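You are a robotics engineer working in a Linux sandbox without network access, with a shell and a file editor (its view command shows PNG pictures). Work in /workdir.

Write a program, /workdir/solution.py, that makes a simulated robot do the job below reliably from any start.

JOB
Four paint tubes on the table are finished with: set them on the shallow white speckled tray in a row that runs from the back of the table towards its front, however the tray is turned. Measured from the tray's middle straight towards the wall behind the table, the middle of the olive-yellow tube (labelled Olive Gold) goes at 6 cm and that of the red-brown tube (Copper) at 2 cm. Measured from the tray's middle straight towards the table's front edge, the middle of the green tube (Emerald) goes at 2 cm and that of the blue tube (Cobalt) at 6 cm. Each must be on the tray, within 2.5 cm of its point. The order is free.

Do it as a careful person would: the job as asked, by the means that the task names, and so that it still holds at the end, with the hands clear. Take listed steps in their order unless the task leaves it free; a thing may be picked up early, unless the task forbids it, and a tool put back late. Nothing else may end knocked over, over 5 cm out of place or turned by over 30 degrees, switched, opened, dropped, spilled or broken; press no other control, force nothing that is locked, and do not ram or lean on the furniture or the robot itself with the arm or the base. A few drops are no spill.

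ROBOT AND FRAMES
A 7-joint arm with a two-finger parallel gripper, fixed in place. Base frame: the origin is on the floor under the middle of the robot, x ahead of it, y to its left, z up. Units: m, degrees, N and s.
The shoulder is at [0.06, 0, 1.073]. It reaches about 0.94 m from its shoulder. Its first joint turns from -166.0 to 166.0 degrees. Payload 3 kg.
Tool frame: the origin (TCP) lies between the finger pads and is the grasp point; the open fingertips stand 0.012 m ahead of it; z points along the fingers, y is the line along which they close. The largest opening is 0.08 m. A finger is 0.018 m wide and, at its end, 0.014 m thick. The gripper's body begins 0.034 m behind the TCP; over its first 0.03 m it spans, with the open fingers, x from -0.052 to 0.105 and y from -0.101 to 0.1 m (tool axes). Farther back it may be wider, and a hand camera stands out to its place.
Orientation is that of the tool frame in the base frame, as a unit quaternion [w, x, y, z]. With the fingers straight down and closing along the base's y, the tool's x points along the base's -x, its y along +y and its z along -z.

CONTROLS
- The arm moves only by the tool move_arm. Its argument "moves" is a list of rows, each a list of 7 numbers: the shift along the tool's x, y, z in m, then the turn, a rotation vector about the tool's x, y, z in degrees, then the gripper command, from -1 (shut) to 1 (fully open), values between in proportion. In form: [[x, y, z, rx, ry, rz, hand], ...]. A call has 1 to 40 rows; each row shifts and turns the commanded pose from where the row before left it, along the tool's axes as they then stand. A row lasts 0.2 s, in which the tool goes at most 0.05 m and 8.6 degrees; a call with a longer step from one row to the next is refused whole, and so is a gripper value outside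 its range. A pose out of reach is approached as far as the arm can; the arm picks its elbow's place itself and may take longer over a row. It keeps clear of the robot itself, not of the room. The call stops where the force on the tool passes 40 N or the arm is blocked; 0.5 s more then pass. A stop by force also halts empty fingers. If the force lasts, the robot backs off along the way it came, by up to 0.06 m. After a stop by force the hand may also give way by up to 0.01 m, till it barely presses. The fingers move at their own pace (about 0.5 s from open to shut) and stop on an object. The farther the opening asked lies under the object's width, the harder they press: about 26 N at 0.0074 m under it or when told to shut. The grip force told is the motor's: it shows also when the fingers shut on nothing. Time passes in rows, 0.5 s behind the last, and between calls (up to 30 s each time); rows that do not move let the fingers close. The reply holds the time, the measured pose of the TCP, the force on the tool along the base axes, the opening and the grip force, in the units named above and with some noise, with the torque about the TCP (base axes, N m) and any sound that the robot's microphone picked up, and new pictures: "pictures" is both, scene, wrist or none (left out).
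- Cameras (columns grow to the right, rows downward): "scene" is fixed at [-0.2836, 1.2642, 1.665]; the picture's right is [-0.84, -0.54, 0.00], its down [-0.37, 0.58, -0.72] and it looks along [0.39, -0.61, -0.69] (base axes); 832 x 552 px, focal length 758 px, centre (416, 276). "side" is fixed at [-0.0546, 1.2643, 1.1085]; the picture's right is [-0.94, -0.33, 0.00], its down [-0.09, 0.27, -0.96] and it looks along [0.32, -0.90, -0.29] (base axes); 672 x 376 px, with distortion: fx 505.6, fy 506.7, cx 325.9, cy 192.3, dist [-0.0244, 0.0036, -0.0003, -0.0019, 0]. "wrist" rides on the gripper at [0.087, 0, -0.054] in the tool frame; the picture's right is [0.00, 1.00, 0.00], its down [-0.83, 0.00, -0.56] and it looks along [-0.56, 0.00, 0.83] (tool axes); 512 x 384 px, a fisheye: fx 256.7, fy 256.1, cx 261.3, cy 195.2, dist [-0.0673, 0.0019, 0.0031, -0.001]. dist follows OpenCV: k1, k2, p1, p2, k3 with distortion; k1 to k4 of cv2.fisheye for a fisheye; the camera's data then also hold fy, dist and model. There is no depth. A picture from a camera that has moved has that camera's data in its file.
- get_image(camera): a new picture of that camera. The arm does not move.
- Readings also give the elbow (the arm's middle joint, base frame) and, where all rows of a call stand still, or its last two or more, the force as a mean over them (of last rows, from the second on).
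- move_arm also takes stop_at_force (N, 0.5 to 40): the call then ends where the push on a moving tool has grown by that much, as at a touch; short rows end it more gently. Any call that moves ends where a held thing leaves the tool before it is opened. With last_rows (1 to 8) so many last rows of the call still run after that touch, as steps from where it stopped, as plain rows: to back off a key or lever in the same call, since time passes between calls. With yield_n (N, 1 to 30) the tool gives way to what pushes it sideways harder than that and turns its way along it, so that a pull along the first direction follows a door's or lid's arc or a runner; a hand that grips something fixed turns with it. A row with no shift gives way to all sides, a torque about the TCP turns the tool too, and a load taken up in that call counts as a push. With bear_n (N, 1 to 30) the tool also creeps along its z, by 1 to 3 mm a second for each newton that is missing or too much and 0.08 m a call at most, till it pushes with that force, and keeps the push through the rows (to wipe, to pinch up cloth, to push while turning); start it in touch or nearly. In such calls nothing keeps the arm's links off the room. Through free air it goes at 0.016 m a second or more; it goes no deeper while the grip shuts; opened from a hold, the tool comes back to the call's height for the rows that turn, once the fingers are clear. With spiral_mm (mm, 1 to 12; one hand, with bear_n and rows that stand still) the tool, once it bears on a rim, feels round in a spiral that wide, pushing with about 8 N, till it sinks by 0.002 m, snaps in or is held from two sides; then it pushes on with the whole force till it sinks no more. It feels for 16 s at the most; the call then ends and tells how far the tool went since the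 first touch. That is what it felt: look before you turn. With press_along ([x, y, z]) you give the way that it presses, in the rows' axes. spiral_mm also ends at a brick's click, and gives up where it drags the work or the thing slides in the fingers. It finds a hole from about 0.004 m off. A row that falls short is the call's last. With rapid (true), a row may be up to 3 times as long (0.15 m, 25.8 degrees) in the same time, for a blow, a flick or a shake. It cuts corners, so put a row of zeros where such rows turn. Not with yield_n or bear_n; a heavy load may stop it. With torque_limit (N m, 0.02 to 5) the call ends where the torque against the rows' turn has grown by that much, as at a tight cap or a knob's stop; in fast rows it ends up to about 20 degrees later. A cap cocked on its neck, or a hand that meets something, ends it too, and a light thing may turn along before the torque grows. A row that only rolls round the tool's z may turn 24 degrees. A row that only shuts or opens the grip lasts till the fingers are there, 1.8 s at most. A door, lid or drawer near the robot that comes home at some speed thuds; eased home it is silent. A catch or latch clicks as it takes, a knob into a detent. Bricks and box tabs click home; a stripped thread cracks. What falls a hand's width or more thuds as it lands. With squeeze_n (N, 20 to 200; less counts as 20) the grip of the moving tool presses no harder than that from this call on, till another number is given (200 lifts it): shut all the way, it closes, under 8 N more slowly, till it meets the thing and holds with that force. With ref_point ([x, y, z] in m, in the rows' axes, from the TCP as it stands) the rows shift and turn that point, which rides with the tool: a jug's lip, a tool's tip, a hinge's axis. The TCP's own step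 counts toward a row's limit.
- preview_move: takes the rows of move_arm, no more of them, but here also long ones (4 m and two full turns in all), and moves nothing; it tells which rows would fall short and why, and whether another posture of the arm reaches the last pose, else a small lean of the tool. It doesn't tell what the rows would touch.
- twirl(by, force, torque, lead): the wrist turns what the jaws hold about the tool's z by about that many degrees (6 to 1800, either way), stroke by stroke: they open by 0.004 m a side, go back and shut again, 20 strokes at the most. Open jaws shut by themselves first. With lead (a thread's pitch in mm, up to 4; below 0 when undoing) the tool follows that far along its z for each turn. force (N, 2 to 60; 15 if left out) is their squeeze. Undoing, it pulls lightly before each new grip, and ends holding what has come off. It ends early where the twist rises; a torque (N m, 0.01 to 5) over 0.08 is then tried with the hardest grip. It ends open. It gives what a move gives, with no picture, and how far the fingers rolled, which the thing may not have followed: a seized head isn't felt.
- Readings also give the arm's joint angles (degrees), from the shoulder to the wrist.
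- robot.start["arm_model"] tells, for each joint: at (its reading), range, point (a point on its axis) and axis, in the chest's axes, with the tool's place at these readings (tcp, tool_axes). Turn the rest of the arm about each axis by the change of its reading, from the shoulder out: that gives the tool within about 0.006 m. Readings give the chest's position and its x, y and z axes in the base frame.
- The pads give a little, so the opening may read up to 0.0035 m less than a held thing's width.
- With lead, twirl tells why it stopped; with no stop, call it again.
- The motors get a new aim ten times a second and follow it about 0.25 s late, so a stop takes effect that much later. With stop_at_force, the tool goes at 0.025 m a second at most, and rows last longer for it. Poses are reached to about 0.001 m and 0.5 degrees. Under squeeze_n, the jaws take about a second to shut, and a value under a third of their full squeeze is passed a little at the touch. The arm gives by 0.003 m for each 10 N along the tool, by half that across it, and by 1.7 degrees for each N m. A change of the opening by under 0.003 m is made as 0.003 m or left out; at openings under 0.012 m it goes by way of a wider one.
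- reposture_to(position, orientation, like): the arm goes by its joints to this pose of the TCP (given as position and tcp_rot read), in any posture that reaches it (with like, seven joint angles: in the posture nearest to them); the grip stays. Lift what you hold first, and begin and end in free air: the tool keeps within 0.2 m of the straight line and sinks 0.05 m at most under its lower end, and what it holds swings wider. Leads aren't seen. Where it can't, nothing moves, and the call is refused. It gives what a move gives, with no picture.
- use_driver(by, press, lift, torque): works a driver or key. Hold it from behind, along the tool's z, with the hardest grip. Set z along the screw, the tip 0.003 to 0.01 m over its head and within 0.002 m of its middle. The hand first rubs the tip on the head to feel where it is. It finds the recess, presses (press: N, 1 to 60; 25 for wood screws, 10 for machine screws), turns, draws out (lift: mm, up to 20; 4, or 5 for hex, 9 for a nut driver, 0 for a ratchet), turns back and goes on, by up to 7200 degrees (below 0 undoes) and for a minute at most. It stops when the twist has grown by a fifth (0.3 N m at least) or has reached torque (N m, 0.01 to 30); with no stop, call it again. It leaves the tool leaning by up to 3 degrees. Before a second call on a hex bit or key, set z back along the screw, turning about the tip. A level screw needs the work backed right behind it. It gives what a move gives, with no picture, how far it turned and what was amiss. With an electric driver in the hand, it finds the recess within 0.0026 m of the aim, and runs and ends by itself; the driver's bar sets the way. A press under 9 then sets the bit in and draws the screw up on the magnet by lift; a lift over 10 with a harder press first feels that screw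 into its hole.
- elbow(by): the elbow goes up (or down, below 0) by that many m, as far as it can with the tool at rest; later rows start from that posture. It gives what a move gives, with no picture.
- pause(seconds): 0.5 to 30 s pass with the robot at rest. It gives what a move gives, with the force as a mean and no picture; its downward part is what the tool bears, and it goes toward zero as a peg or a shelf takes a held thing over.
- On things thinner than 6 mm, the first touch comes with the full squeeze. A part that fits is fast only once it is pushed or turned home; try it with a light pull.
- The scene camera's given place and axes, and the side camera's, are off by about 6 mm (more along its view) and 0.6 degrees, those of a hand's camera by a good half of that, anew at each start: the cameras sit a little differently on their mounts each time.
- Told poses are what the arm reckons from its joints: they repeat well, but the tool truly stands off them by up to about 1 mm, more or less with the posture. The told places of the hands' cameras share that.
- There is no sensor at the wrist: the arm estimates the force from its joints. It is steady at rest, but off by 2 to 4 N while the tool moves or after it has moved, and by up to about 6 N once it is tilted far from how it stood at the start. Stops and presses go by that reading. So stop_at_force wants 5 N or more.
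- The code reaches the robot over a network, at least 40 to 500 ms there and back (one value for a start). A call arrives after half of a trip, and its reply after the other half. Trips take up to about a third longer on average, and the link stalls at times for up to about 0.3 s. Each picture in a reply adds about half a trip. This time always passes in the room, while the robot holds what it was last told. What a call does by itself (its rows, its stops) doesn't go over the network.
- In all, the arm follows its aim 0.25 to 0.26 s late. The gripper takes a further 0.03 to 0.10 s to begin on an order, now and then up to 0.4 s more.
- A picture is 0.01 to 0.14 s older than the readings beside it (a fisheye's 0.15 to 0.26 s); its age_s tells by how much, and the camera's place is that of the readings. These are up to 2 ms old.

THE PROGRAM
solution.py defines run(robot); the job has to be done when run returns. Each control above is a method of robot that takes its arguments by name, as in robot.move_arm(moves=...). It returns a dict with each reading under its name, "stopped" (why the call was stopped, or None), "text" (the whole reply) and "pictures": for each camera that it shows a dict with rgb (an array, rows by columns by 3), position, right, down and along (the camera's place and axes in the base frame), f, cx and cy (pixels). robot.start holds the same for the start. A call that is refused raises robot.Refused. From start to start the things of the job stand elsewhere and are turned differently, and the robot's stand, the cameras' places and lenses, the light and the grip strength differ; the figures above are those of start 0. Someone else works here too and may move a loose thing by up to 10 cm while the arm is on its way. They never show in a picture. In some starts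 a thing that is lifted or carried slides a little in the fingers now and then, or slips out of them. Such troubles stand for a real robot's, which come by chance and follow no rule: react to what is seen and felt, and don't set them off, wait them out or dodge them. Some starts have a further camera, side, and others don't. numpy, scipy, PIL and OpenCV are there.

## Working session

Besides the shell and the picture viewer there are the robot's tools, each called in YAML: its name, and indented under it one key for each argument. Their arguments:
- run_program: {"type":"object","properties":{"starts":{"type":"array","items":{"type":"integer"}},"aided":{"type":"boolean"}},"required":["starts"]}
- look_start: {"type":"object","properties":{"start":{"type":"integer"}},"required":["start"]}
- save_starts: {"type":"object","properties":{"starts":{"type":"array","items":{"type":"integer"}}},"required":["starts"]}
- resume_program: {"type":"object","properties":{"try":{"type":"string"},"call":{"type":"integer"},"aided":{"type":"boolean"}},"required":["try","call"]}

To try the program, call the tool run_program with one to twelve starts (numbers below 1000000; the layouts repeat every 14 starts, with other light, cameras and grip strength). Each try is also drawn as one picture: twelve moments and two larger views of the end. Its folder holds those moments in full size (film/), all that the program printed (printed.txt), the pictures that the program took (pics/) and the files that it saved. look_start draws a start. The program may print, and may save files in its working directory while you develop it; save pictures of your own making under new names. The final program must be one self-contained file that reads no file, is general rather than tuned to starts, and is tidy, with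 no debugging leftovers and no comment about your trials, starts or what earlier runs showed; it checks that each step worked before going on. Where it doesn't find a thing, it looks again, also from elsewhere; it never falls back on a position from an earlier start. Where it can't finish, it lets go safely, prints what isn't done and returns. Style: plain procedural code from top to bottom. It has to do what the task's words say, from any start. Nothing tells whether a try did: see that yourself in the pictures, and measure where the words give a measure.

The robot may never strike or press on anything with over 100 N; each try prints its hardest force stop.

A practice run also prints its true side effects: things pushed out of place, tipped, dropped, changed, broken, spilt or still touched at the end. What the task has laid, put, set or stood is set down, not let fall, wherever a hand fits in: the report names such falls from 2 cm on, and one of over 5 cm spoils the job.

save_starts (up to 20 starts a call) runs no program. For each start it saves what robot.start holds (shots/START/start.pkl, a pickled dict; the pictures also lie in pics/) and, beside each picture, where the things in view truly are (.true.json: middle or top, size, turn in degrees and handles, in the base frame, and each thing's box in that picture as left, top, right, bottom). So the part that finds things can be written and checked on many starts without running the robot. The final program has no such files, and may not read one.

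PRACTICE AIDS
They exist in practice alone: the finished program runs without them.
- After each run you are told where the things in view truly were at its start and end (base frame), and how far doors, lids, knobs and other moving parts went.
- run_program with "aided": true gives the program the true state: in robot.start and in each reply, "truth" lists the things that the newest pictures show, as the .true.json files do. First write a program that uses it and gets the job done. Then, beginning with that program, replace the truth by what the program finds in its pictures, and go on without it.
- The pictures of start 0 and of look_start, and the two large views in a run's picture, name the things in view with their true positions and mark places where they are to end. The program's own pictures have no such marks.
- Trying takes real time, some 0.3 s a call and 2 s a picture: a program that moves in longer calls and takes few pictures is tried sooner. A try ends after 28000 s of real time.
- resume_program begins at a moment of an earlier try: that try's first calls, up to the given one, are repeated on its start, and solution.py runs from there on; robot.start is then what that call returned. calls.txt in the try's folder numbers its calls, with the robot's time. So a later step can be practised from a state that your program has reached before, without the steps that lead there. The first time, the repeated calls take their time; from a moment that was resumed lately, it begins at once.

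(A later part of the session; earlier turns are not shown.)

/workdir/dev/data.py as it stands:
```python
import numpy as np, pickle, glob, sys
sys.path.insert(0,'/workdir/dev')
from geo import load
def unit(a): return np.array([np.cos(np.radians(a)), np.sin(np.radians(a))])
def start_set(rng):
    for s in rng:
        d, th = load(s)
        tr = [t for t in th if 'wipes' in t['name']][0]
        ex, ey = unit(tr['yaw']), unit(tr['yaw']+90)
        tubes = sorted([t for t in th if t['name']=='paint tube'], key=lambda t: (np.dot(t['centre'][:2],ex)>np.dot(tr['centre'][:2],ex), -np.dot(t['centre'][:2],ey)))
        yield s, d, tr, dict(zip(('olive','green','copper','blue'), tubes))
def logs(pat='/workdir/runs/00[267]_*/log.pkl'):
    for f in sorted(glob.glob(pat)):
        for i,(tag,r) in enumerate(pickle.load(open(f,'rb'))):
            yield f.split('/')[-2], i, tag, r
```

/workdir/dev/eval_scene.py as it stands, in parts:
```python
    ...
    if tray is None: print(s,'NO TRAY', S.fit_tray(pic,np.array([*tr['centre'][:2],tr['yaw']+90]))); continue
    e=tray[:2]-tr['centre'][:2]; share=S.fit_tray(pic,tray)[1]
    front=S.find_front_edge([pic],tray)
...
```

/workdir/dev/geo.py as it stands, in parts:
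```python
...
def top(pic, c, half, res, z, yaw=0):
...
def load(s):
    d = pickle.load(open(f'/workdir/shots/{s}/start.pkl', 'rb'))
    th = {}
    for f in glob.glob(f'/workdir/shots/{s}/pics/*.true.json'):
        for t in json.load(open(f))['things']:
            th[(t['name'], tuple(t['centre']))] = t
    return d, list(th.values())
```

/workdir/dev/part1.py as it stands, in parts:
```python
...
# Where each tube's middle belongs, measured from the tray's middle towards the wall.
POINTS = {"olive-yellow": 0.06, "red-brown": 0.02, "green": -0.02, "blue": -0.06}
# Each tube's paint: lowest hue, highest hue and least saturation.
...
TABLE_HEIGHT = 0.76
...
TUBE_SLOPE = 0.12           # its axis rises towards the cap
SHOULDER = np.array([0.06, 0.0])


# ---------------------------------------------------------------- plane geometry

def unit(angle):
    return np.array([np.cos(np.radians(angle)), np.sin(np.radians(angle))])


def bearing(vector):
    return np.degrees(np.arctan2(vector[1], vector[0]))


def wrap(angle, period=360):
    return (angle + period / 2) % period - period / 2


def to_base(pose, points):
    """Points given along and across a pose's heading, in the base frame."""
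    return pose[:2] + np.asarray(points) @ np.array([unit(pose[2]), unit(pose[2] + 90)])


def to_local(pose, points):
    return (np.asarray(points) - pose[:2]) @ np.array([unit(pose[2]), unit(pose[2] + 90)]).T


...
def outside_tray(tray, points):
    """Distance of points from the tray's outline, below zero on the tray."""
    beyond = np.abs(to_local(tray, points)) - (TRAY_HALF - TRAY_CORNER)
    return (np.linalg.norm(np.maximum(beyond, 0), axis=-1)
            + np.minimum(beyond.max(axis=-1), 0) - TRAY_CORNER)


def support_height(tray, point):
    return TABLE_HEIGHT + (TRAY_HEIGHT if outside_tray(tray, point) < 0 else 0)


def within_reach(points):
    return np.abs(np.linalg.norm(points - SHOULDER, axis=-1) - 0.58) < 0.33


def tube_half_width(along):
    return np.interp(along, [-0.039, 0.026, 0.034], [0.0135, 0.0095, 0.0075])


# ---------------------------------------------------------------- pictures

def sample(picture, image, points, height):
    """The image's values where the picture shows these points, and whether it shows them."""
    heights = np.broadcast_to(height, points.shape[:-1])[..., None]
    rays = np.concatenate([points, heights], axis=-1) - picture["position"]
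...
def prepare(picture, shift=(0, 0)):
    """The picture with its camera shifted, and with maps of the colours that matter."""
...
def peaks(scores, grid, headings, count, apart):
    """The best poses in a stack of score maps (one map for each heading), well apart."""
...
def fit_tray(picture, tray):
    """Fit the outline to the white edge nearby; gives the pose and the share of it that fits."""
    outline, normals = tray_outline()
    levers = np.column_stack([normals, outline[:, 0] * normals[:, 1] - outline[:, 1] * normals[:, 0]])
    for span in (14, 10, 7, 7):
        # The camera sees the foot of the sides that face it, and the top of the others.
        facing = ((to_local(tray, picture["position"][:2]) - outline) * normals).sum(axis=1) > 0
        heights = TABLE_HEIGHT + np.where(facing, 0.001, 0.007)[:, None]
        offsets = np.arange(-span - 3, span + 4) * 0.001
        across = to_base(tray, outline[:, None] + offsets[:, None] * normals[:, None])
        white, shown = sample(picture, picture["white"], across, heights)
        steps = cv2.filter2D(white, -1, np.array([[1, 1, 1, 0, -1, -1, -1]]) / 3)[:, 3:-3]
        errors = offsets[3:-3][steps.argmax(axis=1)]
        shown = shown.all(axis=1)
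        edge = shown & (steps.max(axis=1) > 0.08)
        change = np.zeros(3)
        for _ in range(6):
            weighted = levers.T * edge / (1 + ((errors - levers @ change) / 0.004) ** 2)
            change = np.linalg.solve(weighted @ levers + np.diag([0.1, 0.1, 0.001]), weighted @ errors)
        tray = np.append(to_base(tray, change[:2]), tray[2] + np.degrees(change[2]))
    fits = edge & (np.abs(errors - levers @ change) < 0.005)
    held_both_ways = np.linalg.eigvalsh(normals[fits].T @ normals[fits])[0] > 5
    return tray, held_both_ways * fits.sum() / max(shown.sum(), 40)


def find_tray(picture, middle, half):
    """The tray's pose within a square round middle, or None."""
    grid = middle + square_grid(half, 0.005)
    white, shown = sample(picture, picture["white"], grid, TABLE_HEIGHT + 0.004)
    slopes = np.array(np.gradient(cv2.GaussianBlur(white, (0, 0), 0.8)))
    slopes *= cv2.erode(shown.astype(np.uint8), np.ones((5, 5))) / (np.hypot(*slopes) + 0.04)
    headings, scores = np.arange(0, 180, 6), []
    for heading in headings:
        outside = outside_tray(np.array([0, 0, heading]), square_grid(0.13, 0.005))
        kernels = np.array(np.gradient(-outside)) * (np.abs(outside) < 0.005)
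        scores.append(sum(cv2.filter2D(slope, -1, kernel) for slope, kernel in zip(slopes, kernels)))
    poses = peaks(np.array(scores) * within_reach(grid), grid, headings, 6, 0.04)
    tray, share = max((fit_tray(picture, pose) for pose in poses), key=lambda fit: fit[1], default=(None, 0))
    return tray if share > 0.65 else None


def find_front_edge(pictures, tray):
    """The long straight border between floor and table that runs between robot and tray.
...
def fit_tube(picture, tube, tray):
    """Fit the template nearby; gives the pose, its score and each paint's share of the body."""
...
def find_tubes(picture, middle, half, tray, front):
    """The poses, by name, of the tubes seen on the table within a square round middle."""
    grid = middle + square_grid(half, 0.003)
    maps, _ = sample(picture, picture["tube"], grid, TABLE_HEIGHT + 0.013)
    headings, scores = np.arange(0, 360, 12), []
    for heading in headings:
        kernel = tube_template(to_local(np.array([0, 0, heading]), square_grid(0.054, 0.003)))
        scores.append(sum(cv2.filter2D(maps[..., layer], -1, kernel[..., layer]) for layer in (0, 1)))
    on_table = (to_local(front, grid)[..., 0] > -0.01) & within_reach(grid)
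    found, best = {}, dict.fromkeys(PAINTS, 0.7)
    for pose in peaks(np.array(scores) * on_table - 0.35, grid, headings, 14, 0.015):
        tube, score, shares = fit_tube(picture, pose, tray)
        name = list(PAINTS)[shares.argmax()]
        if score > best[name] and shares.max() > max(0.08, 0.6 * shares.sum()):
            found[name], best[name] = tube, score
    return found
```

```bash
cd /workdir/dev; cat > eval_wrist.py <<'EOF'
from data import *
import part1 as S, time, sys
np.set_printoptions(precision=3,suppress=True,linewidth=200)
t0=time.time()
rows=[];TR=[]
for run,i,tag,r in logs(sys.argv[1] if len(sys.argv)>1 else '/workdir/runs/00[267]_*/log.pkl'):
    tr=[t for t in r['truth'] if 'wipes' in t['name']]
    if tr: T=tr[0]
    if tag=='start': continue
    pic=S.prepare(r['pictures']['wrist'])
    tray=np.array([*T['centre'][:2],T['yaw']+90])
    front=np.array([*(tray[:2]-0.3*S.unit(tray[2])),tray[2]])
    out=[]
    if tag in('survey','end') or tag.startswith(('over','up')):
        f,sh=S.fit_tray(pic,tray+[0.005,-0.004,2])
        g=S.find_tray(pic,tray[:2]+[0.03,0.02],0.2)
        TR.append((tag[:2],sh,np.linalg.norm(f[:2]-tray[:2]),abs(S.wrap(f[2]-tray[2],180)), -1 if g is None else np.linalg.norm(g[:2]-tray[:2])))
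        if sh<0.75 or TR[-1][2]>0.008 or g is None or TR[-1][4]>0.008: out.append(f'tray share {sh:.2f} err {(f-tray)} find {None if g is None else g-tray}')
    if tag=='survey':
        fe=S.find_front_edge([pic],tray)
        out.append(f'edge {None if fe is None else round(S.wrap(fe[2]-tray[2]),1)}')
    if not tag.startswith('over'):
        mid=np.array(r['position'][:2])
        found=S.find_tubes(pic,mid,0.15 if tag[:2] in('ho','up') else 0.4,tray,front)
        tubes=[t for t in r['truth'] if t['name']=='paint tube']
        used=set()
        for n,p in found.items():
            j=min(range(len(tubes)),key=lambda j:np.linalg.norm(p[:2]-tubes[j]['centre'][:2]))
            t=tubes[j]; used.add(j)
            de=np.linalg.norm(p[:2]-t['centre'][:2]); da=S.wrap(p[2]-t['yaw']-90)
            _,sc,shs=S.fit_tube(pic,p,tray)
            rows.append((tag[:2],de,abs(da),sc,shs.max(),np.linalg.norm(p[:2]-mid)))
            if de>0.012 or abs(da)>6: out.append(f'{n} err {de:.3f} {da:.0f} sc {sc:.2f} d {rows[-1][-1]:.2f}')
        for j,t in enumerate(tubes):
            d=np.linalg.norm(mid-t['centre'][:2])
            if j not in used and (d<0.05 or (tag=='end' and d<0.15)):
                out.append(f'MISS d {d:.2f} '+str(S.fit_tube(pic,np.array([*t['centre'][:2],t['yaw']+90]),tray)[1:]))
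    if out: print(run,i,tag,out)
for k in ('su','ho','up','en'):
    print(k);print(np.percentile([x[1:] for x in rows if x[0]==k],[0,5,50,95,100],axis=0))
for k in ('su','ov','up','en'):
    print('tray',k);print(np.percentile([x[1:] for x in TR if x[0]==k],[0,5,50,95,100],axis=0))
print(time.time()-t0)
EOF
python3 eval_wrist.py 2>&1 | cut -c1-260 | tail -150
```

```text
002_start0 5 near ['olive-yellow err 0.026 -2 sc 0.70 d 0.02']
002_start0 6 down ['MISS d 0.01 (np.float64(0.0), array([0., 0., 0., 0.], dtype=float32))']
002_start0 7 lift ['MISS d 0.01 (np.float64(0.45209365272217306), array([0., 0., 0., 0.], dtype=float32))']
002_start0 8 over ['tray share 0.75 err [-0.006  0.001  0.451] find [  0.026   0.035 -89.973]']
002_start0 9 touch ['MISS d 0.01 (np.float64(0.0), array([0., 0., 0., 0.], dtype=float32))']
002_start0 10 open ['MISS d 0.01 (np.float64(0.0), array([0., 0., 0., 0.], dtype=float32))']
002_start0 13 near ['MISS d 0.01 (np.float64(0.0), array([0.  , 0.  , 0.12, 0.  ], dtype=float32))']
002_start0 14 down ['MISS d 0.01 (np.float64(0.0), array([0., 0., 0., 0.], dtype=float32))']
002_start0 15 lift ['MISS d 0.01 (np.float64(0.45364338381119884), array([0., 0., 0., 0.], dtype=float32))']
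002_start0 17 touch ['MISS d 0.01 (np.float64(0.0), array([0., 0., 0., 0.], dtype=float32))']
002_start0 18 open ['MISS d 0.01 (np.float64(0.0), array([0., 0., 0., 0.], dtype=float32))']
002_start0 21 near ['MISS d 0.01 (np.float64(0.0), array([0.  , 0.17, 0.  , 0.  ], dtype=float32))']
002_start0 22 down ['MISS d 0.01 (np.float64(0.0), array([0., 0., 0., 0.], dtype=float32))']
002_start0 23 lift ['MISS d 0.01 (np.float64(0.449996032680052), array([0., 0., 0., 0.], dtype=float32))']
002_start0 24 over ['tray share 0.00 err [-0.004 -0.002  0.472] find [  0.029   0.037 -90.338]']
002_start0 25 touch ['MISS d 0.04 (np.float64(0.0), array([0., 0., 0., 0.], dtype=float32))', 'MISS d 0.01 (np.float64(0.0), array([0., 0., 0., 0.], dtype=float32))', 'MISS d 0.04 (np.float64(0.0), array([0., 0., 0., 0.], dtype=float32))']
002_start0 26 open ['MISS d 0.04 (np.float64(0.0), array([0., 0., 0., 0.], dtype=float32))', 'MISS d 0.01 (np.float64(0.0), array([0., 0., 0., 0.], dtype=float32))', 'MISS d 0.04 (np.float64(0.0), array([0., 0., 0., 0.], dtype=float32))']
002_start0 29 near ['MISS d 0.01 (np.float64(0.0), array([0.  , 0.  , 0.  , 0.14], dtype=float32))']
002_start0 30 down ['MISS d 0.01 (np.float64(0.0), array([0., 0., 0., 0.], dtype=float32))']
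002_start0 31 lift ['MISS d 0.01 (np.float64(0.43793369527605475), array([0., 0., 0., 0.], dtype=float32))']
002_start0 32 over ['tray share 0.79 err [-0.004 -0.     0.168] find [  0.028  -0.033 -89.255]']
002_start0 33 touch ['MISS d 0.04 (np.float64(0.0), array([0., 0., 0., 0.], dtype=float32))', 'MISS d 0.01 (np.float64(0.0), array([0., 0., 0., 0.], dtype=float32))']
002_start0 34 open ['MISS d 0.04 (np.float64(0.0), array([0., 0., 0., 0.], dtype=float32))', 'MISS d 0.01 (np.float64(0.0), array([0., 0., 0., 0.], dtype=float32))']
002_start0 35 up ['tray share 0.70 err [-0.006  0.001  0.694] find [-0.006  0.012 -0.139]']
006_start1 1 survey ['edge 2.2']
006_start1 3 over0 ['tray share 0.77 err [ 0.002 -0.004  0.18 ] find [  0.034  -0.026 -89.234]']
006_start1 6 over2 ['tray share 0.73 err [ 0.001 -0.009  0.258] find [ 0.032 -0.025 90.82 ]']
006_start1 7 up2 ['tray share 0.69 err [ 0.002 -0.003 -0.227] find [ 0.002  0.001 -0.132]']
006_start1 9 over1 ['tray share 0.80 err [ 0.002 -0.01   0.034] find [ 0.002 -0.01   0.153]']
006_start1 10 up1 ['tray share 0.69 err [ 0.001 -0.006 -0.043] find [ 0.001 -0.006  0.09 ]']
006_start1 13 up3 ['tray share 0.70 err [ 0.002 -0.006 -0.062] find [ 0.002 -0.006  0.095]']
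006_start10 1 survey ['edge -0.5']
006_start11 1 survey ['edge -0.1']
006_start11 7 over0 ['tray share 0.00 err [ 0.005 -0.004  2.   ] find None']
006_start12 1 survey ['tray share 0.97 err [ 0.009  0.006 -0.326] find [ 0.009  0.006 -0.286]', 'edge -0.4']
006_start12 3 over0 ['tray share 1.00 err [0.008 0.003 0.051] find [ 0.008  0.003 -0.175]']
006_start12 9 over1 ['tray share 0.83 err [ 0.01   0.006 -0.234] find [ 0.01   0.006 -0.485]']
006_start12 13 up3 ['tray share 0.74 err [ 0.006  0.002 -0.084] find [  0.037  -0.03  -89.304]']
006_start12 14 end ['tray share 0.97 err [ 0.007  0.007 -0.181] find [ 0.007  0.007 -0.161]']
006_start2 1 survey ['edge -0.4']
006_start2 7 up2 ['tray share 0.68 err [-0.003 -0.001  0.273] find [  0.029  -0.041 -89.013]']
006_start2 12 over3 ['tray share 0.75 err [-0.008 -0.006  0.279] find [-0.008  0.001 -0.019]']
006_start2 13 up3 ['tray share 0.70 err [-0.003 -0.002  0.116] find [-0.003  0.     0.056]']
006_start3 1 survey ['edge -0.7']
006_start3 12 over3 ['tray share 0.85 err [-0.003  0.005 -0.198] find [-0.003 -0.015  0.603]']
006_start4 1 survey ['edge -1.1']
006_start4 13 up3 ['tray share 0.73 err [-0.005 -0.004 -0.324] find [-0.005 -0.004 -0.28 ]']
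006_start5 1 survey ['edge -1.3']
006_start5 9 over1 ['tray share 0.76 err [ 0.003  0.004 -0.462] find [ 0.034 -0.009 89.459]']
006_start5 10 up1 ['tray share 0.71 err [ 0.002  0.002 -0.172] find [ 0.002  0.002 -0.264]']
006_start5 13 up3 ['tray share 0.69 err [ 0.003  0.002 -0.435] find [ 0.003  0.002 -0.486]']
006_start6 1 survey ['edge None']
006_start6 14 over3 ['tray share 0.98 err [-0.008  0.005 -0.735] find [-0.008  0.005 -0.971]']
006_start7 1 survey ['tray share 0.99 err [0.003 0.008 0.263] find [0.003 0.007 0.186]', 'edge -0.7']
006_start7 11 hover1 ['red-brown err 0.172 118 sc 0.79 d 0.16']
006_start7 12 over1 ['tray share 0.83 err [0.005 0.004 0.329] find [  0.036  -0.028 -89.181]']
006_start7 13 up1 ['olive-yellow err 0.008 170 sc 0.76 d 0.17']
006_start7 16 up3 ['tray share 0.73 err [0.001 0.004 0.353] find [  0.033  -0.027 -89.266]']
006_start7 17 end ['olive-yellow err 0.018 170 sc 0.75 d 0.17']
006_start8 1 survey ['edge None']
006_start9 1 survey ['edge -0.8']
007_start10 1 survey ['edge -0.5']
007_start10 6 over2 ['tray share 0.98 err [-0.009 -0.002 -0.165] find [-0.009 -0.002  0.151]']
007_start11 1 survey ['edge -0.1']
007_start11 3 over0 ['tray share 0.00 err [ 0.005 -0.004  2.   ] find None']
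007_start11 4 hover0 ['olive-yellow err 0.004 179 sc 1.32 d 0.03']
007_start11 5 hover0 ['olive-yellow err 0.004 180 sc 1.33 d 0.01']
007_start11 6 hover0 ['olive-yellow err 0.004 180 sc 1.30 d 0.03']
007_start11 7 hover0 ['olive-yellow err 0.003 180 sc 1.34 d 0.01']
007_start11 9 up0 ['olive-yellow err 0.002 -180 sc 1.28 d 0.01']
007_start11 12 up2 ['olive-yellow err 0.002 -180 sc 1.21 d 0.04']
007_start11 15 up1 ['olive-yellow err 0.001 180 sc 1.17 d 0.09']
007_start11 18 up3 ['olive-yellow err 0.002 178 sc 1.04 d 0.13']
007_start11 19 end ['olive-yellow err 0.003 -180 sc 1.15 d 0.07']
007_start6 1 survey ['edge None']
007_start6 8 over2 ['tray share 1.00 err [-0.011  0.004 -0.152] find [-0.011  0.004 -0.54 ]']
007_start7 1 survey ['edge 0.1']
007_start7 13 up3 ['tray share 0.73 err [0.001 0.003 0.128] find [  0.033  -0.029 -89.07 ]']
su
[[0.    0.    0.91  0.257 0.048]
 [0.002 0.    0.913 0.323 0.062]
 [0.005 0.5   1.17  0.373 0.124]
 [0.01  1.587 1.316 0.441 0.183]
 [0.01  2.    1.329 0.458 0.2  ]]
ho
[[  0.001   0.      0.785   0.082   0.001]
 [  0.001   0.      0.956   0.344   0.004]
 [  0.004   0.5     1.246   0.438   0.013]
 [  0.01    2.113   1.386   0.51    0.102]
 [  0.172 179.75    1.403   0.78    0.163]]
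up
[[  0.      0.      0.764   0.205   0.003]
 [  0.001   0.      1.016   0.284   0.007]
 [  0.004   0.75    1.243   0.366   0.043]
 [  0.008   2.462   1.347   0.477   0.132]
 [  0.011 179.75    1.365   0.739   0.166]]
en
[[  0.001   0.      0.701   0.267   0.015]
 [  0.002   0.      0.896   0.288   0.029]
 [  0.004   0.25    1.15    0.364   0.043]
 [  0.01    1.5     1.292   0.458   0.076]
 [  0.018 179.75    1.306   0.645   0.17 ]]
tray su
[[0.943 0.001 0.015 0.001]
 [0.954 0.002 0.015 0.002]
 [0.986 0.005 0.289 0.005]
 [1.    0.009 0.592 0.009]
 [1.    0.01  0.592 0.01 ]]
tray ov
[[ 0.     0.     0.034 -1.   ]
 [ 0.739  0.001  0.054  0.001]
 [ 0.96   0.005  0.22   0.005]
 [ 1.     0.01   0.775  0.043]
 [ 1.     0.012  2.     0.047]]
tray up
[[0.676 0.001 0.002 0.001]
 [0.689 0.002 0.025 0.002]
 [0.986 0.004 0.178 0.005]
 [1.    0.007 0.623 0.035]
 [1.    0.008 0.787 0.05 ]]
tray en
[[0.83  0.001 0.027 0.001]
 [0.91  0.002 0.034 0.002]
 [0.99  0.004 0.131 0.004]
 [1.    0.008 0.421 0.008]
 [1.    0.01  0.502 0.01 ]]
186.8094344139099
```

```bash
cd /workdir/dev; cat > v.py <<'EOF'
from data import *
import part1 as S, cv2, sys
want=[('006_start7',11),('006_start7',17),('006_start6',1),('006_start8',1),('006_start1',1),('006_start1',9)]
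ims={}
for run,i,tag,r in logs():
    if (run,i) in want:
        im=r['pictures']['wrist']['rgb'].copy()
        cv2.putText(im,f'{run} {i} {tag}',(5,15),0,0.5,(255,0,0),1)
        ims[(run,i)]=im
L=[ims[w] for w in want]
cv2.imwrite('a.png',np.vstack([np.hstack(L[:3]),np.hstack(L[3:])])[...,::-1])
EOF
python3 v.py
```

```text
(no output)
```

View /workdir/dev/a.png

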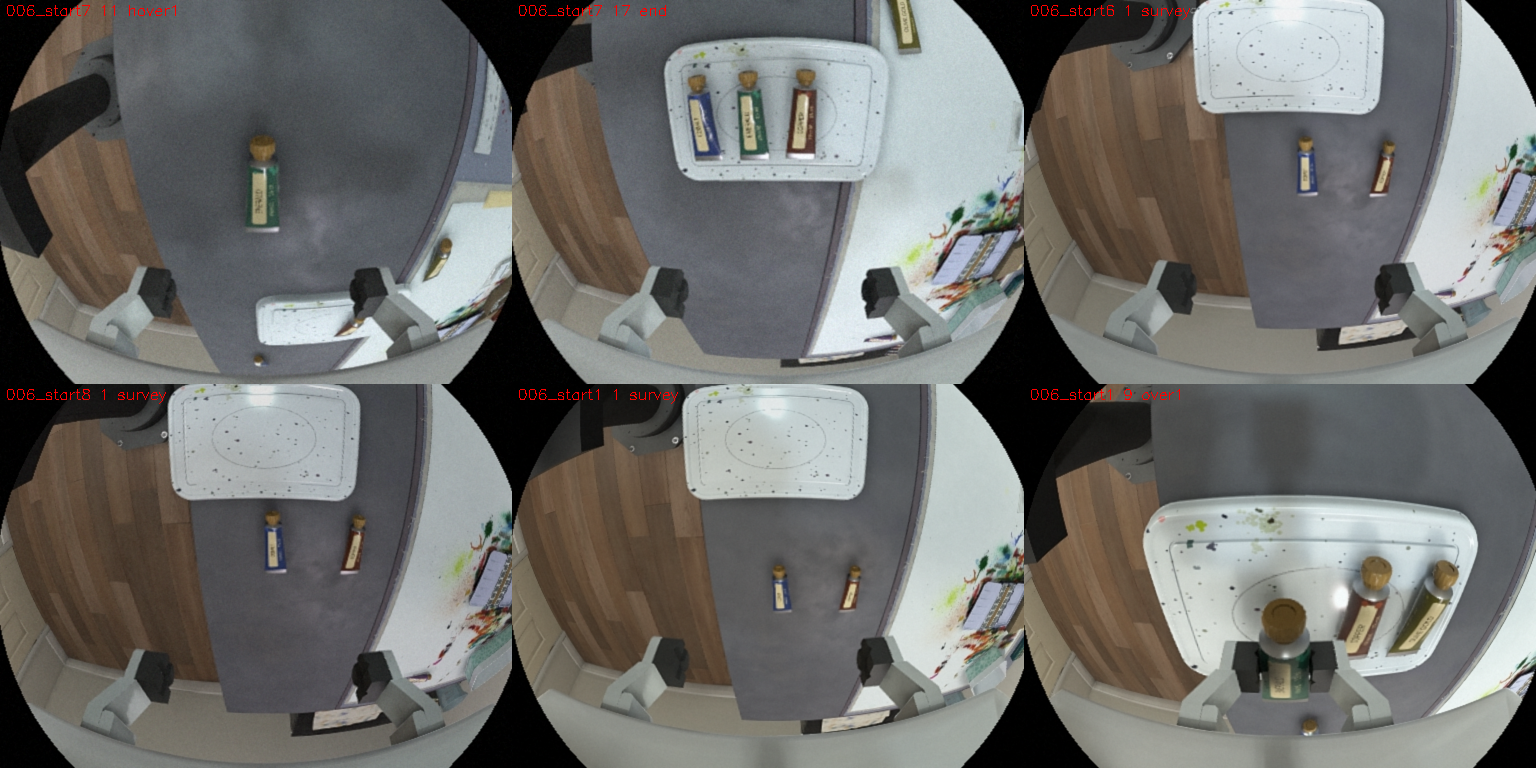

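```bash
cd /workdir/dev; cat > v.py <<'EOF'
from data import *
import part1 as S, cv2, sys
from geo import top
np.set_printoptions(precision=3,suppress=True,linewidth=200)
acc={}
for s in range(14):
    d,th=load(s)
    tr=[t for t in th if 'wipes' in t['name']][0]
    P=np.array([*tr['centre'][:2],tr['yaw']])
    tubes=[t for t in th if t['name']=='paint tube']
    print(s,'tray',P,'r %.2f'%np.linalg.norm(P[:2]-S.SHOULDER),'tubes',[tuple(S.to_local(P,t['centre'][:2]).round(2).tolist()) for t in tubes], d['position'])
    for t in th:
        if t['name']!='paint tube' and t is not tr:
            acc.setdefault(t['name'],[]).append((min(np.linalg.norm(np.subtract(t['centre'][:2],u['centre'][:2])) for u in tubes+[tr]),t['centre'][2],*t['size']))
for k,v in acc.items(): print(k,len(v),np.min(v,axis=0),np.max(v,axis=0))
d,th=load(10)
im=d['pictures']['scene']['rgb']
t=top(d['pictures']['scene'],[0.6,0.45],[0.414,0.276],0.001,0.765)
cv2.imwrite('a.png',np.hstack([im,t[:552]])[...,::-1])
EOF
python3 v.py
```

```text
0 tray [0.261 0.633 0.   ] r 0.66 tubes [(-0.25, 0.08), (0.13, 0.07), (-0.25, -0.02), (0.13, -0.03)] [0.3012, 0.4485, 0.9832]
1 tray [0.193 0.498 0.   ] r 0.52 tubes [(-0.18, 0.11), (0.2, 0.1), (-0.18, 0.01), (0.2, 0.01)] [0.1964, 0.3209, 1.018]
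2 tray [0.262 0.581 0.   ] r 0.62 tubes [(-0.2, 0.08), (0.18, 0.07), (-0.2, -0.02), (0.18, -0.02)] [0.1546, 0.3719, 1.0181]
3 tray [0.238 0.58  0.   ] r 0.61 tubes [(-0.23, 0.08), (0.15, 0.07), (-0.23, -0.02), (0.15, -0.02)] [-0.1671, 0.4554, 0.9791]
4 tray [0.138 0.647 0.   ] r 0.65 tubes [(-0.13, 0.01), (0.25, 0.01), (-0.13, -0.09), (0.25, -0.09)] [0.3396, 0.3751, 1.0762]
5 tray [0.143 0.712 0.   ] r 0.72 tubes [(-0.13, -0.0), (0.25, -0.01), (-0.13, -0.1), (0.25, -0.11)] [0.0179, 0.3889, 1.0277]
6 tray [  0.554   0.27  -45.   ] r 0.56 tubes [(-0.24, 0.13), (0.14, 0.12), (-0.24, 0.03), (0.14, 0.02)] [0.3754, -0.0982, 1.0317]
7 tray [0.214 0.704 0.   ] r 0.72 tubes [(-0.2, 0.01), (0.18, -0.0), (-0.2, -0.09), (0.18, -0.1)] [0.1239, 0.4284, 1.0437]
8 tray [  0.501   0.196 -45.   ] r 0.48 tubes [(-0.25, 0.12), (0.13, 0.11), (-0.25, 0.02), (0.13, 0.01)] [0.4798, 0.0882, 1.0771]
9 tray [0.197 0.675 0.   ] r 0.69 tubes [(-0.14, 0.03), (0.24, 0.03), (-0.14, -0.07), (0.24, -0.07)] [0.3974, 0.3685, 1.0168]
10 tray [0.159 0.679 0.   ] r 0.69 tubes [(-0.15, 0.03), (0.23, 0.02), (-0.15, -0.07), (0.23, -0.07)] [0.229, 0.5078, 1.0698]
11 tray [  0.546   0.257 -45.   ] r 0.55 tubes [(-0.24, 0.04), (0.14, 0.04), (-0.24, -0.06), (0.14, -0.06)] [0.4832, 0.0275, 0.9735]
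12 tray [0.224 0.694 0.   ] r 0.71 tubes [(-0.21, 0.02), (0.17, 0.01), (-0.21, -0.08), (0.17, -0.09)] [-0.1887, 0.4473, 0.9959]
13 tray [0.25  0.576 0.   ] r 0.61 tubes [(-0.19, 0.08), (0.19, 0.08), (-0.19, -0.02), (0.19, -0.02)] [0.1021, 0.3924, 1.0056]
tube cap 36 [0.038 0.772 0.015 0.015 0.01 ] [0.038 0.772 0.015 0.015 0.01 ]
steel ruler 2 [0.225 0.761 0.315 0.03  0.002] [0.225 0.761 0.315 0.03  0.002]
pencil 1 [0.232 0.763 0.173 0.007 0.008] [0.232 0.763 0.173 0.007 0.008]
eraser 1 [0.365 0.766 0.062 0.022 0.012] [0.365 0.766 0.062 0.022 0.012]
```

View /workdir/dev/a.png

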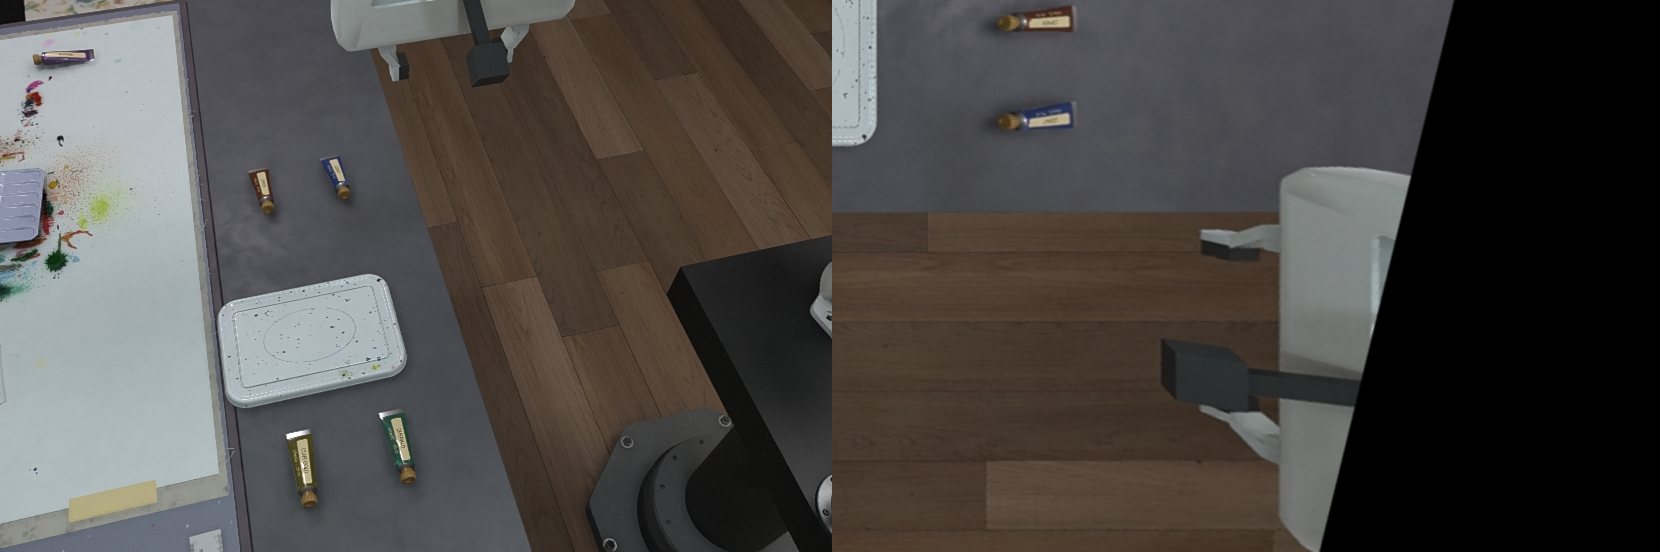

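```bash
cd /workdir/dev; python3 - <<'EOF'
s=open('part1.py').read()
s=s.replace('''POINTS = {"olive-yellow": 0.06, "red-brown": 0.02, "green": -0.02, "blue": -0.06}''',
'''POINTS = {"red-brown": 0.02, "green": -0.02, "olive-yellow": 0.06, "blue": -0.06}''')
s=s.replace('''SHOULDER = np.array([0.06, 0.0])
''','''SHOULDER = np.array([0.06, 0.0])

VIEW_HEIGHT = 0.95          # of the TCP, to see the whole tray
HOVER_HEIGHT = 0.86         # of the TCP, to measure a tube
CARRY_HEIGHT = 0.815        # of the TCP, with a tube that just clears the others
GRIP_HEIGHT = 0.0145        # of the TCP, over what the tube lies on
UPRIGHT_REACH = 0.785       # from the shoulder, with the fingers straight down
ROLL_RANGE = (-190, 105)    # of the last joint, with some to spare
TOLERANCE = 0.016           # a tube that is farther from its point is set down again
MOST_ATTEMPTS = 12          # for each tube
''')
s=s.replace('''def to_base(pose, points):
    """Points given along and across a pose's heading, in the base frame."""
    return pose[:2] + np.asarray(points) @ np.array([unit(pose[2]), unit(pose[2] + 90)])


def to_local(pose, points):
    return (np.asarray(points) - pose[:2]) @ np.array([unit(pose[2]), unit(pose[2] + 90)]).T
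''','''def distance(pose, other):
    return np.linalg.norm(pose[:2] - other[:2])


def axes(heading):
    return np.array([unit(heading), unit(heading + 90)])


def to_base(pose, points):
    """Points given along and across a pose's heading, in the base frame."""
    return pose[:2] + np.asarray(points) @ axes(pose[2])


def to_local(pose, points):
    return (np.asarray(points) - pose[:2]) @ axes(pose[2]).T


def shifted(pose, offset):
    return np.append(to_base(pose, offset), pose[2])
''')
s=s.replace('''    return np.interp(along, [-0.039, 0.026, 0.034], [0.0135, 0.0095, 0.0075])
''','''    return np.interp(along, [-0.039, 0.026, 0.034], [0.0135, 0.0095, 0.0075])


def outside_tube(tube, points):
    """Distance of points from a tube's outline, below zero on the tube."""
    along, across = to_local(tube, points).T
    return np.maximum(np.abs(along - 0.003) - 0.042, np.abs(across) - tube_half_width(along))
''')
s=s.replace('''    """Fit the outline to the white edge nearby; gives the pose and the share of it that fits."""''',
'''    """Fit the outline to the white edge nearby; gives the pose and the shares that fit and show."""''')
s=s.replace('''    held_both_ways = np.linalg.eigvalsh(normals[fits].T @ normals[fits])[0] > 5
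    return tray, held_both_ways * fits.sum() / max(shown.sum(), 40)
''','''    return tray, fits.mean(), shown.mean()
''')
s=s.replace('''    poses = peaks(np.array(scores) * within_reach(grid), grid, headings, 6, 0.04)
    tray, share = max((fit_tray(picture, pose) for pose in poses), key=lambda fit: fit[1], default=(None, 0))
    return tray if share > 0.65 else None
''','''    found, best = None, 0.65
    for pose in peaks(np.array(scores) * within_reach(grid), grid, headings, 6, 0.04):
        tray, share, _ = fit_tray(picture, pose)
        if share > best:
            found, best = tray, share
    return found
''')
s=s.replace("(to_local(front, grid)[..., 0] > -0.01)","(to_local(front, grid)[..., 0] > -0.03)")
open('part1.py','w').write(s)
EOF
cat > part2.py <<'EOF'


# ---------------------------------------------------------------- the arm
# A stance is the TCP's [x, y, yaw]; the fingers close across the yaw.
# The dict 'job' holds the robot, its last reading and what is known of the table.

def upright(yaw):
    return Rotation.from_euler("z", yaw, degrees=True) * Rotation.from_quat([0, 1, 0, 0])


def tool_rotation(job):
    return Rotation.from_quat(np.roll(job["reading"]["tcp_rot"], -1))


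def tool_height(job):
    return job["reading"]["position"][2]


def here(job):
    """The present stance, its yaw counted as the last joint is wound."""
    point = np.array(job["reading"]["position"][:2])
    wound = bearing(point - SHOULDER) - job["reading"]["joint angles"][6]
    yaw = bearing(tool_rotation(job).apply([0, 1, 0])) - 90
    return np.append(point, wound + wrap(yaw - wound))


def stance_at(job, pose):
    """The stance astride a pose that takes the least turn and that the last joint allows."""
    yaws = wrap(pose[2]) + 180 * np.arange(-3, 4)
    rolls = bearing(pose[:2] - SHOULDER) - yaws
    yaws = yaws[(rolls > ROLL_RANGE[0]) & (rolls < ROLL_RANGE[1])]
    return np.append(pose[:2], yaws[np.abs(yaws - here(job)[2]).argmin()])


def send(job, steps, **options):
    """Run rows of shifts and turns with the present opening; tells whether they ran to the end."""
    rows = [[*map(float, step), float(job["opening"] / 0.04 - 1)] for step in steps]
    for first in range(0, len(rows), 40):
        job["reading"] = job["robot"].move_arm(moves=rows[first:first + 40], **options)
        if job["reading"]["stopped"]:
            return False
    return True


def move(job, stance, height, step=0.04, **options):
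    """Take the tool straight to a stance, leaning out if that is far; tells whether it arrived."""
    start, rotation = here(job), tool_rotation(job)
    way = np.append(stance[:2] - start[:2], height - tool_height(job))
    roll = stance[2] - start[2]
    lean = np.clip((distance(stance, SHOULDER) - UPRIGHT_REACH) / 0.2, 0, 0.28)
    first_lean = (rotation * upright(start[2]).inv()).as_rotvec()
    more_lean = lean * np.append(unit(bearing(stance[:2] - SHOULDER) - 90), 0) - first_lean
    turn = abs(roll) + np.degrees(np.linalg.norm(more_lean))
    count, steps = int(max(np.linalg.norm(way) / step, turn / 8)) + 1, []
    for part in np.arange(1, count + 1) / count:
        turned = Rotation.from_rotvec(first_lean + part * more_lean) * upright(start[2] + part * roll)
        steps.append([*rotation.inv().apply(way / count), *np.degrees((rotation.inv() * turned).as_rotvec())])
        rotation = turned
    return send(job, steps, **options) and distance(here(job), stance) < 0.005


def set_fingers(job, opening):
    job["opening"] = opening
    send(job, np.zeros((2, 6)))


def holding(job):
    return job["opening"] == 0 and job["reading"]["gripper_width"] > 0.012


def let_go(job):
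    """Set down by touch what the hand holds and rise; tells whether something was set down."""
    stance, touched = here(job), False
    for _ in range(2):
        if holding(job) and not touched:
            move(job, stance, TABLE_HEIGHT + 0.008, step=0.002, stop_at_force=6)
            touched = tool_height(job) < support_height(job["tray"], stance[:2]) + GRIP_HEIGHT + 0.005
    held = holding(job)
    if held:
        set_fingers(job, job["reading"]["gripper_width"] + 0.005)  # no wider, for the neighbours' sake
    if tool_height(job) < HOVER_HEIGHT - 0.005:
        move(job, stance, HOVER_HEIGHT, step=0.02)
    return held


# ---------------------------------------------------------------- looking

def look(job, cameras):
    """Pictures from the arm at rest, by camera."""
    send(job, np.zeros((1, 6)), pictures=cameras)
    shifts = {"wrist": job["camera shift"] @ axes(here(job)[2]), "scene": (0, 0)}
    return {camera: prepare(picture, shifts[camera])
            for camera, picture in job["reading"]["pictures"].items() if camera in shifts}


def look_from(job, viewpoint):
    job["opening"] = 0.08
    move(job, stance_at(job, viewpoint), VIEW_HEIGHT)
    return look(job, "both")


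def viewpoints(pose):
    """Where to look from: over the pose, then along an arc to both sides of it."""
    azimuths = bearing(pose[:2] - SHOULDER) + np.array([-20, -40, -60, 0, 20, 40, 60])
    return [pose] + [np.append(SHOULDER + 0.55 * unit(azimuth), azimuth - 90) for azimuth in azimuths]


def view_tray(job):
    """Bring the hand over the tray and measure it from there; gives the pictures, or None."""
    for viewpoint in viewpoints(job["tray"] + [0, 0, 90]):
        for _ in range(3):
            pictures = look_from(job, viewpoint)
            tray = find_tray(pictures["wrist"], viewpoint[:2], 0.35)
            if tray is not None and distance(tray, viewpoint) < 0.035:
                job["tray"] = tray
                return pictures
            if tray is None:
                tray = find_tray(pictures["scene"], SHOULDER, 1.0)
            if tray is None:
                break
            viewpoint = tray + [0, 0, 90]
    print("The tray is not to be seen.")
    return None


def align_camera(job):
    """Find how the hand camera sits on its mount, from views of the tray half a turn apart.

    Gives the hand camera's pictures, or None.
    """
    for _ in range(3):
        if view_tray(job) is None:
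            return None
        first = here(job)
        limits = bearing(first[:2] - SHOULDER) - np.array(ROLL_RANGE) - first[2]
        second = first + [0, 0, np.clip(max(limits, key=abs), -180, 180)]
        pictures, trays = [], []
        for stance in (second, first):
            move(job, stance, VIEW_HEIGHT)
            pictures.append(look(job, "wrist")["wrist"])
            trays.append(find_tray(pictures[-1], stance[:2], 0.2))
        if all(tray is not None for tray in trays) and distance(trays[1], job["tray"]) < 0.003:
            shift = (trays[0] - trays[1])[:2] @ np.linalg.inv(axes(first[2]) - axes(second[2]))
            if np.linalg.norm(shift) < 0.015:
                job["camera shift"] = shift
                break
    return pictures


def note_tubes(job, pictures):
    """Keep the poses of the tubes in the pictures; gives the names that each camera saw."""
    near = find_tubes(pictures["wrist"], here(job)[:2], 0.3, job["tray"], job["front"])
    far = {}
    if "scene" in pictures and len(near) < len(POINTS):
        far = find_tubes(pictures["scene"], job["tray"][:2], 0.5, job["tray"], job["front"])
    job["tubes"].update({**far, **near})
    return set(near), set(far)


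def survey(job):
    """Find the tray, the way to the wall and the tubes; tells whether the work can begin."""
    scene = prepare(job["reading"]["pictures"]["scene"])
    tray = find_tray(scene, SHOULDER, 1.0)
    if tray is not None:
        job["tray"] = tray
    pictures = align_camera(job)
    if pictures is None:
        return False
    job["front"] = find_front_edge([scene, *pictures], job["tray"])
    for viewpoint in viewpoints(job["tray"]):
        if job["front"] is None:
            job["front"] = find_front_edge(look_from(job, viewpoint).values(), job["tray"])
    if job["front"] is None:
        print("The table's front edge is not to be seen.")
        return False
    job["tubes"] = find_tubes(scene, job["tray"][:2], 0.5, job["tray"], job["front"])
    return True


def hover_over(job, name):
    """Follow a tube with the hand till it is seen right below; tells whether it is."""
    for _ in range(4):
        expected = job["tubes"][name]
        job["opening"] = 0.08
        move(job, stance_at(job, expected), HOVER_HEIGHT)
        near, _ = note_tubes(job, look(job, "wrist"))
        if name not in near:
            return False
        tube = job["tubes"][name]
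        if distance(tube, expected) < 0.008 and abs(wrap(tube[2] - expected[2], 180)) < 15:
            return True
    return False


def seek_tube(job, name):
    """Get the hand over a tube, searching for it if need be; tells whether it was found."""
    if name in job["tubes"] and hover_over(job, name):
        return True
    for viewpoint in viewpoints(job["tubes"].get(name, job["tray"])):
        near, far = note_tubes(job, look_from(job, viewpoint))
        if name in near | far and hover_over(job, name):
            return True
    print(f"The {name} tube is not to be seen.")
    job["tubes"].pop(name, None)
    return False


# ---------------------------------------------------------------- planning

def row_pose(job, towards_wall):
    """The pose of a tube that lies across the row, this far from the tray's middle."""
    return shifted(np.append(job["tray"][:2], job["front"][2]), [towards_wall, 0]) + [0, 0, 90]


def place_for(job, name):
    """A tube's place: the row is stretched a little, where the tray allows, to let the fingers in."""
    ends = np.linspace(0.056, 0.0645, 6)
    fitting = [end for end in ends if outside_tray(job["tray"], row_pose(job, end)[:2]) < -0.012]
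    return row_pose(job, POINTS[name] * max(fitting, default=ends[0]) / max(POINTS.values()))


def finger_points(grip, opening):
    return to_base(grip, [(along, side * (opening / 2 + depth))
                          for along in (-0.009, 0, 0.009) for side in (-1, 1) for depth in (0, 0.008, 0.016)])


def gaps(job, name, points):
    """How far the points keep from each of the other tubes."""
    return {other: outside_tube(tube, points).min() for other, tube in job["tubes"].items() if other != name}


def in_the_way(job, name, pose):
    """The other tubes that leave no room to set this one down at the pose."""
    body = to_base(pose, [(along, across) for along in np.linspace(-0.05, 0.05, 11) for across in (-0.016, 0, 0.016)])
    fingers = [finger_points(shifted(pose, [along, 0]), 0.026) for along in (-0.01, 0.01)]
    return [other for other, gap in gaps(job, name, np.vstack([body, *fingers])).items() if gap < -0.004]


def next_move(job, placed):
    """The tube to move next and its goal, or None. One that blocks a place may be laid aside."""
    movable = [name for name in POINTS if job["attempts"][name] < MOST_ATTEMPTS]
    waiting = [name for name in movable if name not in placed]
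    blocking = [other for name in waiting for other in in_the_way(job, name, place_for(job, name)) if other in movable]
    moves = [(name, place_for(job, name)) for name in waiting + blocking]
    moves += [(name, shifted(place_for(job, name), [aside, 0])) for name in blocking for aside in (0.16, -0.16)]
    return next((move for move in moves if not in_the_way(job, *move)), None)


def plan_grip(job, name):
    """The stance and opening that leave the fingers room, at another spot for each attempt."""
    best = -np.inf
    for along in np.roll([0.010, 0.018, 0.002], -job["attempts"][name]):
        grip = shifted(job["tubes"][name], [along, 0])
        for play in (0.020, 0.013, 0.007):
            opening = 2 * tube_half_width(along - 0.009) + play
            fingers = finger_points(grip, opening)
            room = min([0.002, *gaps(job, name, fingers).values()])
            if outside_tray(job["tray"], grip[:2]) >= 0:
                room = min(room, outside_tray(job["tray"], fingers).min())
            if room > best:
                best, plan = room, (stance_at(job, grip), opening)
    return plan


# ---------------------------------------------------------------- the work

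def inspect(job):
    """Look at the tray; gives the names of the tubes that are in their places, or None."""
    pictures = view_tray(job)
    if pictures is None:
        return None
    near, _ = note_tubes(job, pictures)
    return [name for name in POINTS
            if name in job["set down"] and (name in near or hover_over(job, name))
            and distance(job["tubes"][name], row_pose(job, POINTS[name])) < TOLERANCE
            and outside_tray(job["tray"], job["tubes"][name][:2]) < -0.005]


def pick_up(job, name):
    """Grip the tube below the hand and lift it a little; tells whether it is held."""
    stance, job["opening"] = plan_grip(job, name)
    if not move(job, stance, CARRY_HEIGHT + 0.005):
        return False
    job["set down"].discard(name)
    move(job, stance, support_height(job["tray"], stance[:2]) + GRIP_HEIGHT, step=0.004, stop_at_force=8)
    set_fingers(job, 0)
    if not holding(job) or job["reading"]["gripper_width"] > 0.03:
        set_fingers(job, max(job["reading"]["gripper_width"], 0.021) + 0.005)
        return False
    return move(job, stance, CARRY_HEIGHT, step=0.02) and holding(job)


def carry(job, stance):
    """Carry the tube in along its own lane, so not over the others; tells whether it arrived."""
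    aside = np.clip(to_local(stance, here(job)[:2])[0], -0.11, 0.11)
    return all(move(job, stop, CARRY_HEIGHT, step=0.02) and holding(job)
               for stop in (shifted(stance, [aside, 0]), stance))


def tray_has_stayed(job):
    tray, fitting, shown = fit_tray(look(job, "wrist")["wrist"], job["tray"])
    return fitting >= 0.5 * shown and distance(tray, job["tray"]) < 0.008


def bring(job, name, goal):
    """Take the tube below the hand to its goal, or put it back if the tray is no longer there."""
    tube, arrived = job["tubes"][name], False
    if pick_up(job, name):
        origin = here(job)
        middle = to_local(origin, tube[:2])
        arrived = carry(job, shifted(stance_at(job, goal), -middle)) and tray_has_stayed(job)
        if holding(job) and not arrived:
            carry(job, origin)
        job["tubes"][name] = shifted(here(job), middle)
    if let_go(job) and arrived:
        job["set down"].add(name)
    else:
        print(f"The {name} tube did not get to its goal in this attempt.")


def run(robot):
    job = {"robot": robot, "reading": robot.start, "opening": 0.08, "camera shift": np.zeros(2),
           "front": None, "tubes": {}, "set down": set(), "attempts": dict.fromkeys(POINTS, 0)}
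    job["tray"] = here(job)  # where the search begins if the scene camera doesn't show the tray
    placed = None
    try:
        placed = inspect(job) if survey(job) else None
        while placed is not None and (chosen := next_move(job, placed)):
            name, goal = chosen
            placed = None
            if seek_tube(job, name):
                bring(job, name, goal)
                job["attempts"][name] += 1
            else:
                job["attempts"][name] += MOST_ATTEMPTS // 2
            placed = inspect(job)
    except robot.Refused as refusal:
        print(f"The robot refused a call: {refusal}")
        let_go(job)
    missing = [name for name in POINTS if name not in (placed or [])]
    if missing:
        print("Not done. These tubes are not known to be in their places:", ", ".join(missing))
    else:
        print("Done: all four tubes lie in their places on the tray.")
EOF
cat > debug.py <<'EOF'


# ======== development wrapper
import pickle as _pk
_LOG = []
_run, _send, _bring, _inspect, _survey, _hover, _stayed = run, send, bring, inspect, survey, hover_over, tray_has_stayed
_T = {}
def _truth(job):
    return job["reading"].get("truth") or []
def send(job, steps, **o):
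    ok = _send(job, steps, **o)
    r = job["reading"]
    if r.get("pictures"): _LOG.append(("look", r))
    if r["stopped"]: print("  stop t=%.1f" % r["time"], r["position"], r["gripper_width"], r["contact_force"], r["stopped"][:40])
    for t in _truth(job):
        if "wipes" in t["name"]:
            if "tray" in _T and np.linalg.norm(np.subtract(t["centre"], _T["tray"]["centre"])) > 0.004:
                print("  TRAY MOVED", r["time"], _T["tray"]["centre"], t["centre"], t["yaw"], r["position"])
            _T["tray"] = t
    return ok
def survey(job):
    ok = _survey(job)
    print("survey", ok, "shift", job["camera shift"].round(4), "front", None if job["front"] is None else job["front"].round(3), list(job["tubes"]))
    return ok
def hover_over(job, name):
    before = job["tubes"][name]
    ok = _hover(job, name)
    tubes = [t for t in _truth(job) if t["name"] == "paint tube"]
    p = job["tubes"][name]
    e = ""
    if tubes:
        t = min(tubes, key=lambda t: np.linalg.norm(p[:2] - t["centre"][:2]))
        e = (to_local(p, t["centre"][:2]) * 1000).round(1), round(wrap(t["yaw"] + 90 - p[2]), 1)
    if not ok or distance(p, before) > 0.03 or (tubes and (abs(e[0][1]) > 1.5 or abs(e[0][0]) > 4)):
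        print("  hover", name, ok, p.round(3), "moved %.3f" % distance(p, before), e)
    return ok
def tray_has_stayed(job):
    ok = _stayed(job)
    if not ok: print("  TRAY NOT STAYED")
    return ok
def run(robot):
    _LOG.append(("start", robot.start))
    try:
        _run(robot)
    finally:
        _pk.dump(_LOG, open("log.pkl", "wb"))
EOF
cat > build.sh <<'EOF'
cd /workdir/dev
cat part1.py part2.py > final.py
if [ "$1" = debug ]; then cat final.py debug.py $2 > ../solution.py; else cp final.py ../solution.py; fi
EOF
sh build.sh debug; python3 -c "import final"; python3 --version
sed -i 's/share=S.fit_tray(pic,tray)\[1\]/share=S.fit_tray(pic,tray)[1]/' eval_scene.py; python3 eval_scene.py 0 80; ls /workdir/runs/007_start6 /workdir/runs/007_start6/*/ | head -40
```

```text
Python 3.13.15
37 tray [-0.011 -0.001] 1.0 edge 0.0 ['olive 0.007 12 sc 0.89 [0.41 0.   0.   0.  ]']
41 tray [-0.002  0.006] 0.72 edge -0.6 []
[[0.001 0.    0.72 ]
 [0.009 0.303 0.99 ]
 [0.018 0.886 1.   ]
 [0.022 1.324 1.   ]]
[[ 0.     0.     0.814  0.216]
 [ 0.001  0.     0.891  0.29 ]
 [ 0.002  0.75   1.117  0.432]
 [ 0.007  1.5    1.311  0.535]
 [ 0.014 12.     1.36   0.579]]
84.71109819412231
/workdir/runs/007_start6:
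calls.txt
film
film.png
log.pkl
pics
printed.txt
solution.py

/workdir/runs/007_start6/film/:
00_0s.png
01_3s.png
02_14s.png
03_19s.png
04_25s.png
05_37s.png
06_43s.png
07_56s.png
08_62s.png
09_67s.png
10_75s.png
11_75s.png

/workdir/runs/007_start6/pics/:
000_scene.json
000_scene.png
000_side.json
000_side.png
000_wrist.json
000_wrist.png
001_scene.json
001_scene.png
001_wrist.json
001_wrist.png
002_wrist.json
002_wrist.png
008_wrist.json
008_wrist.png
013_wrist.json
013_wrist.png
```

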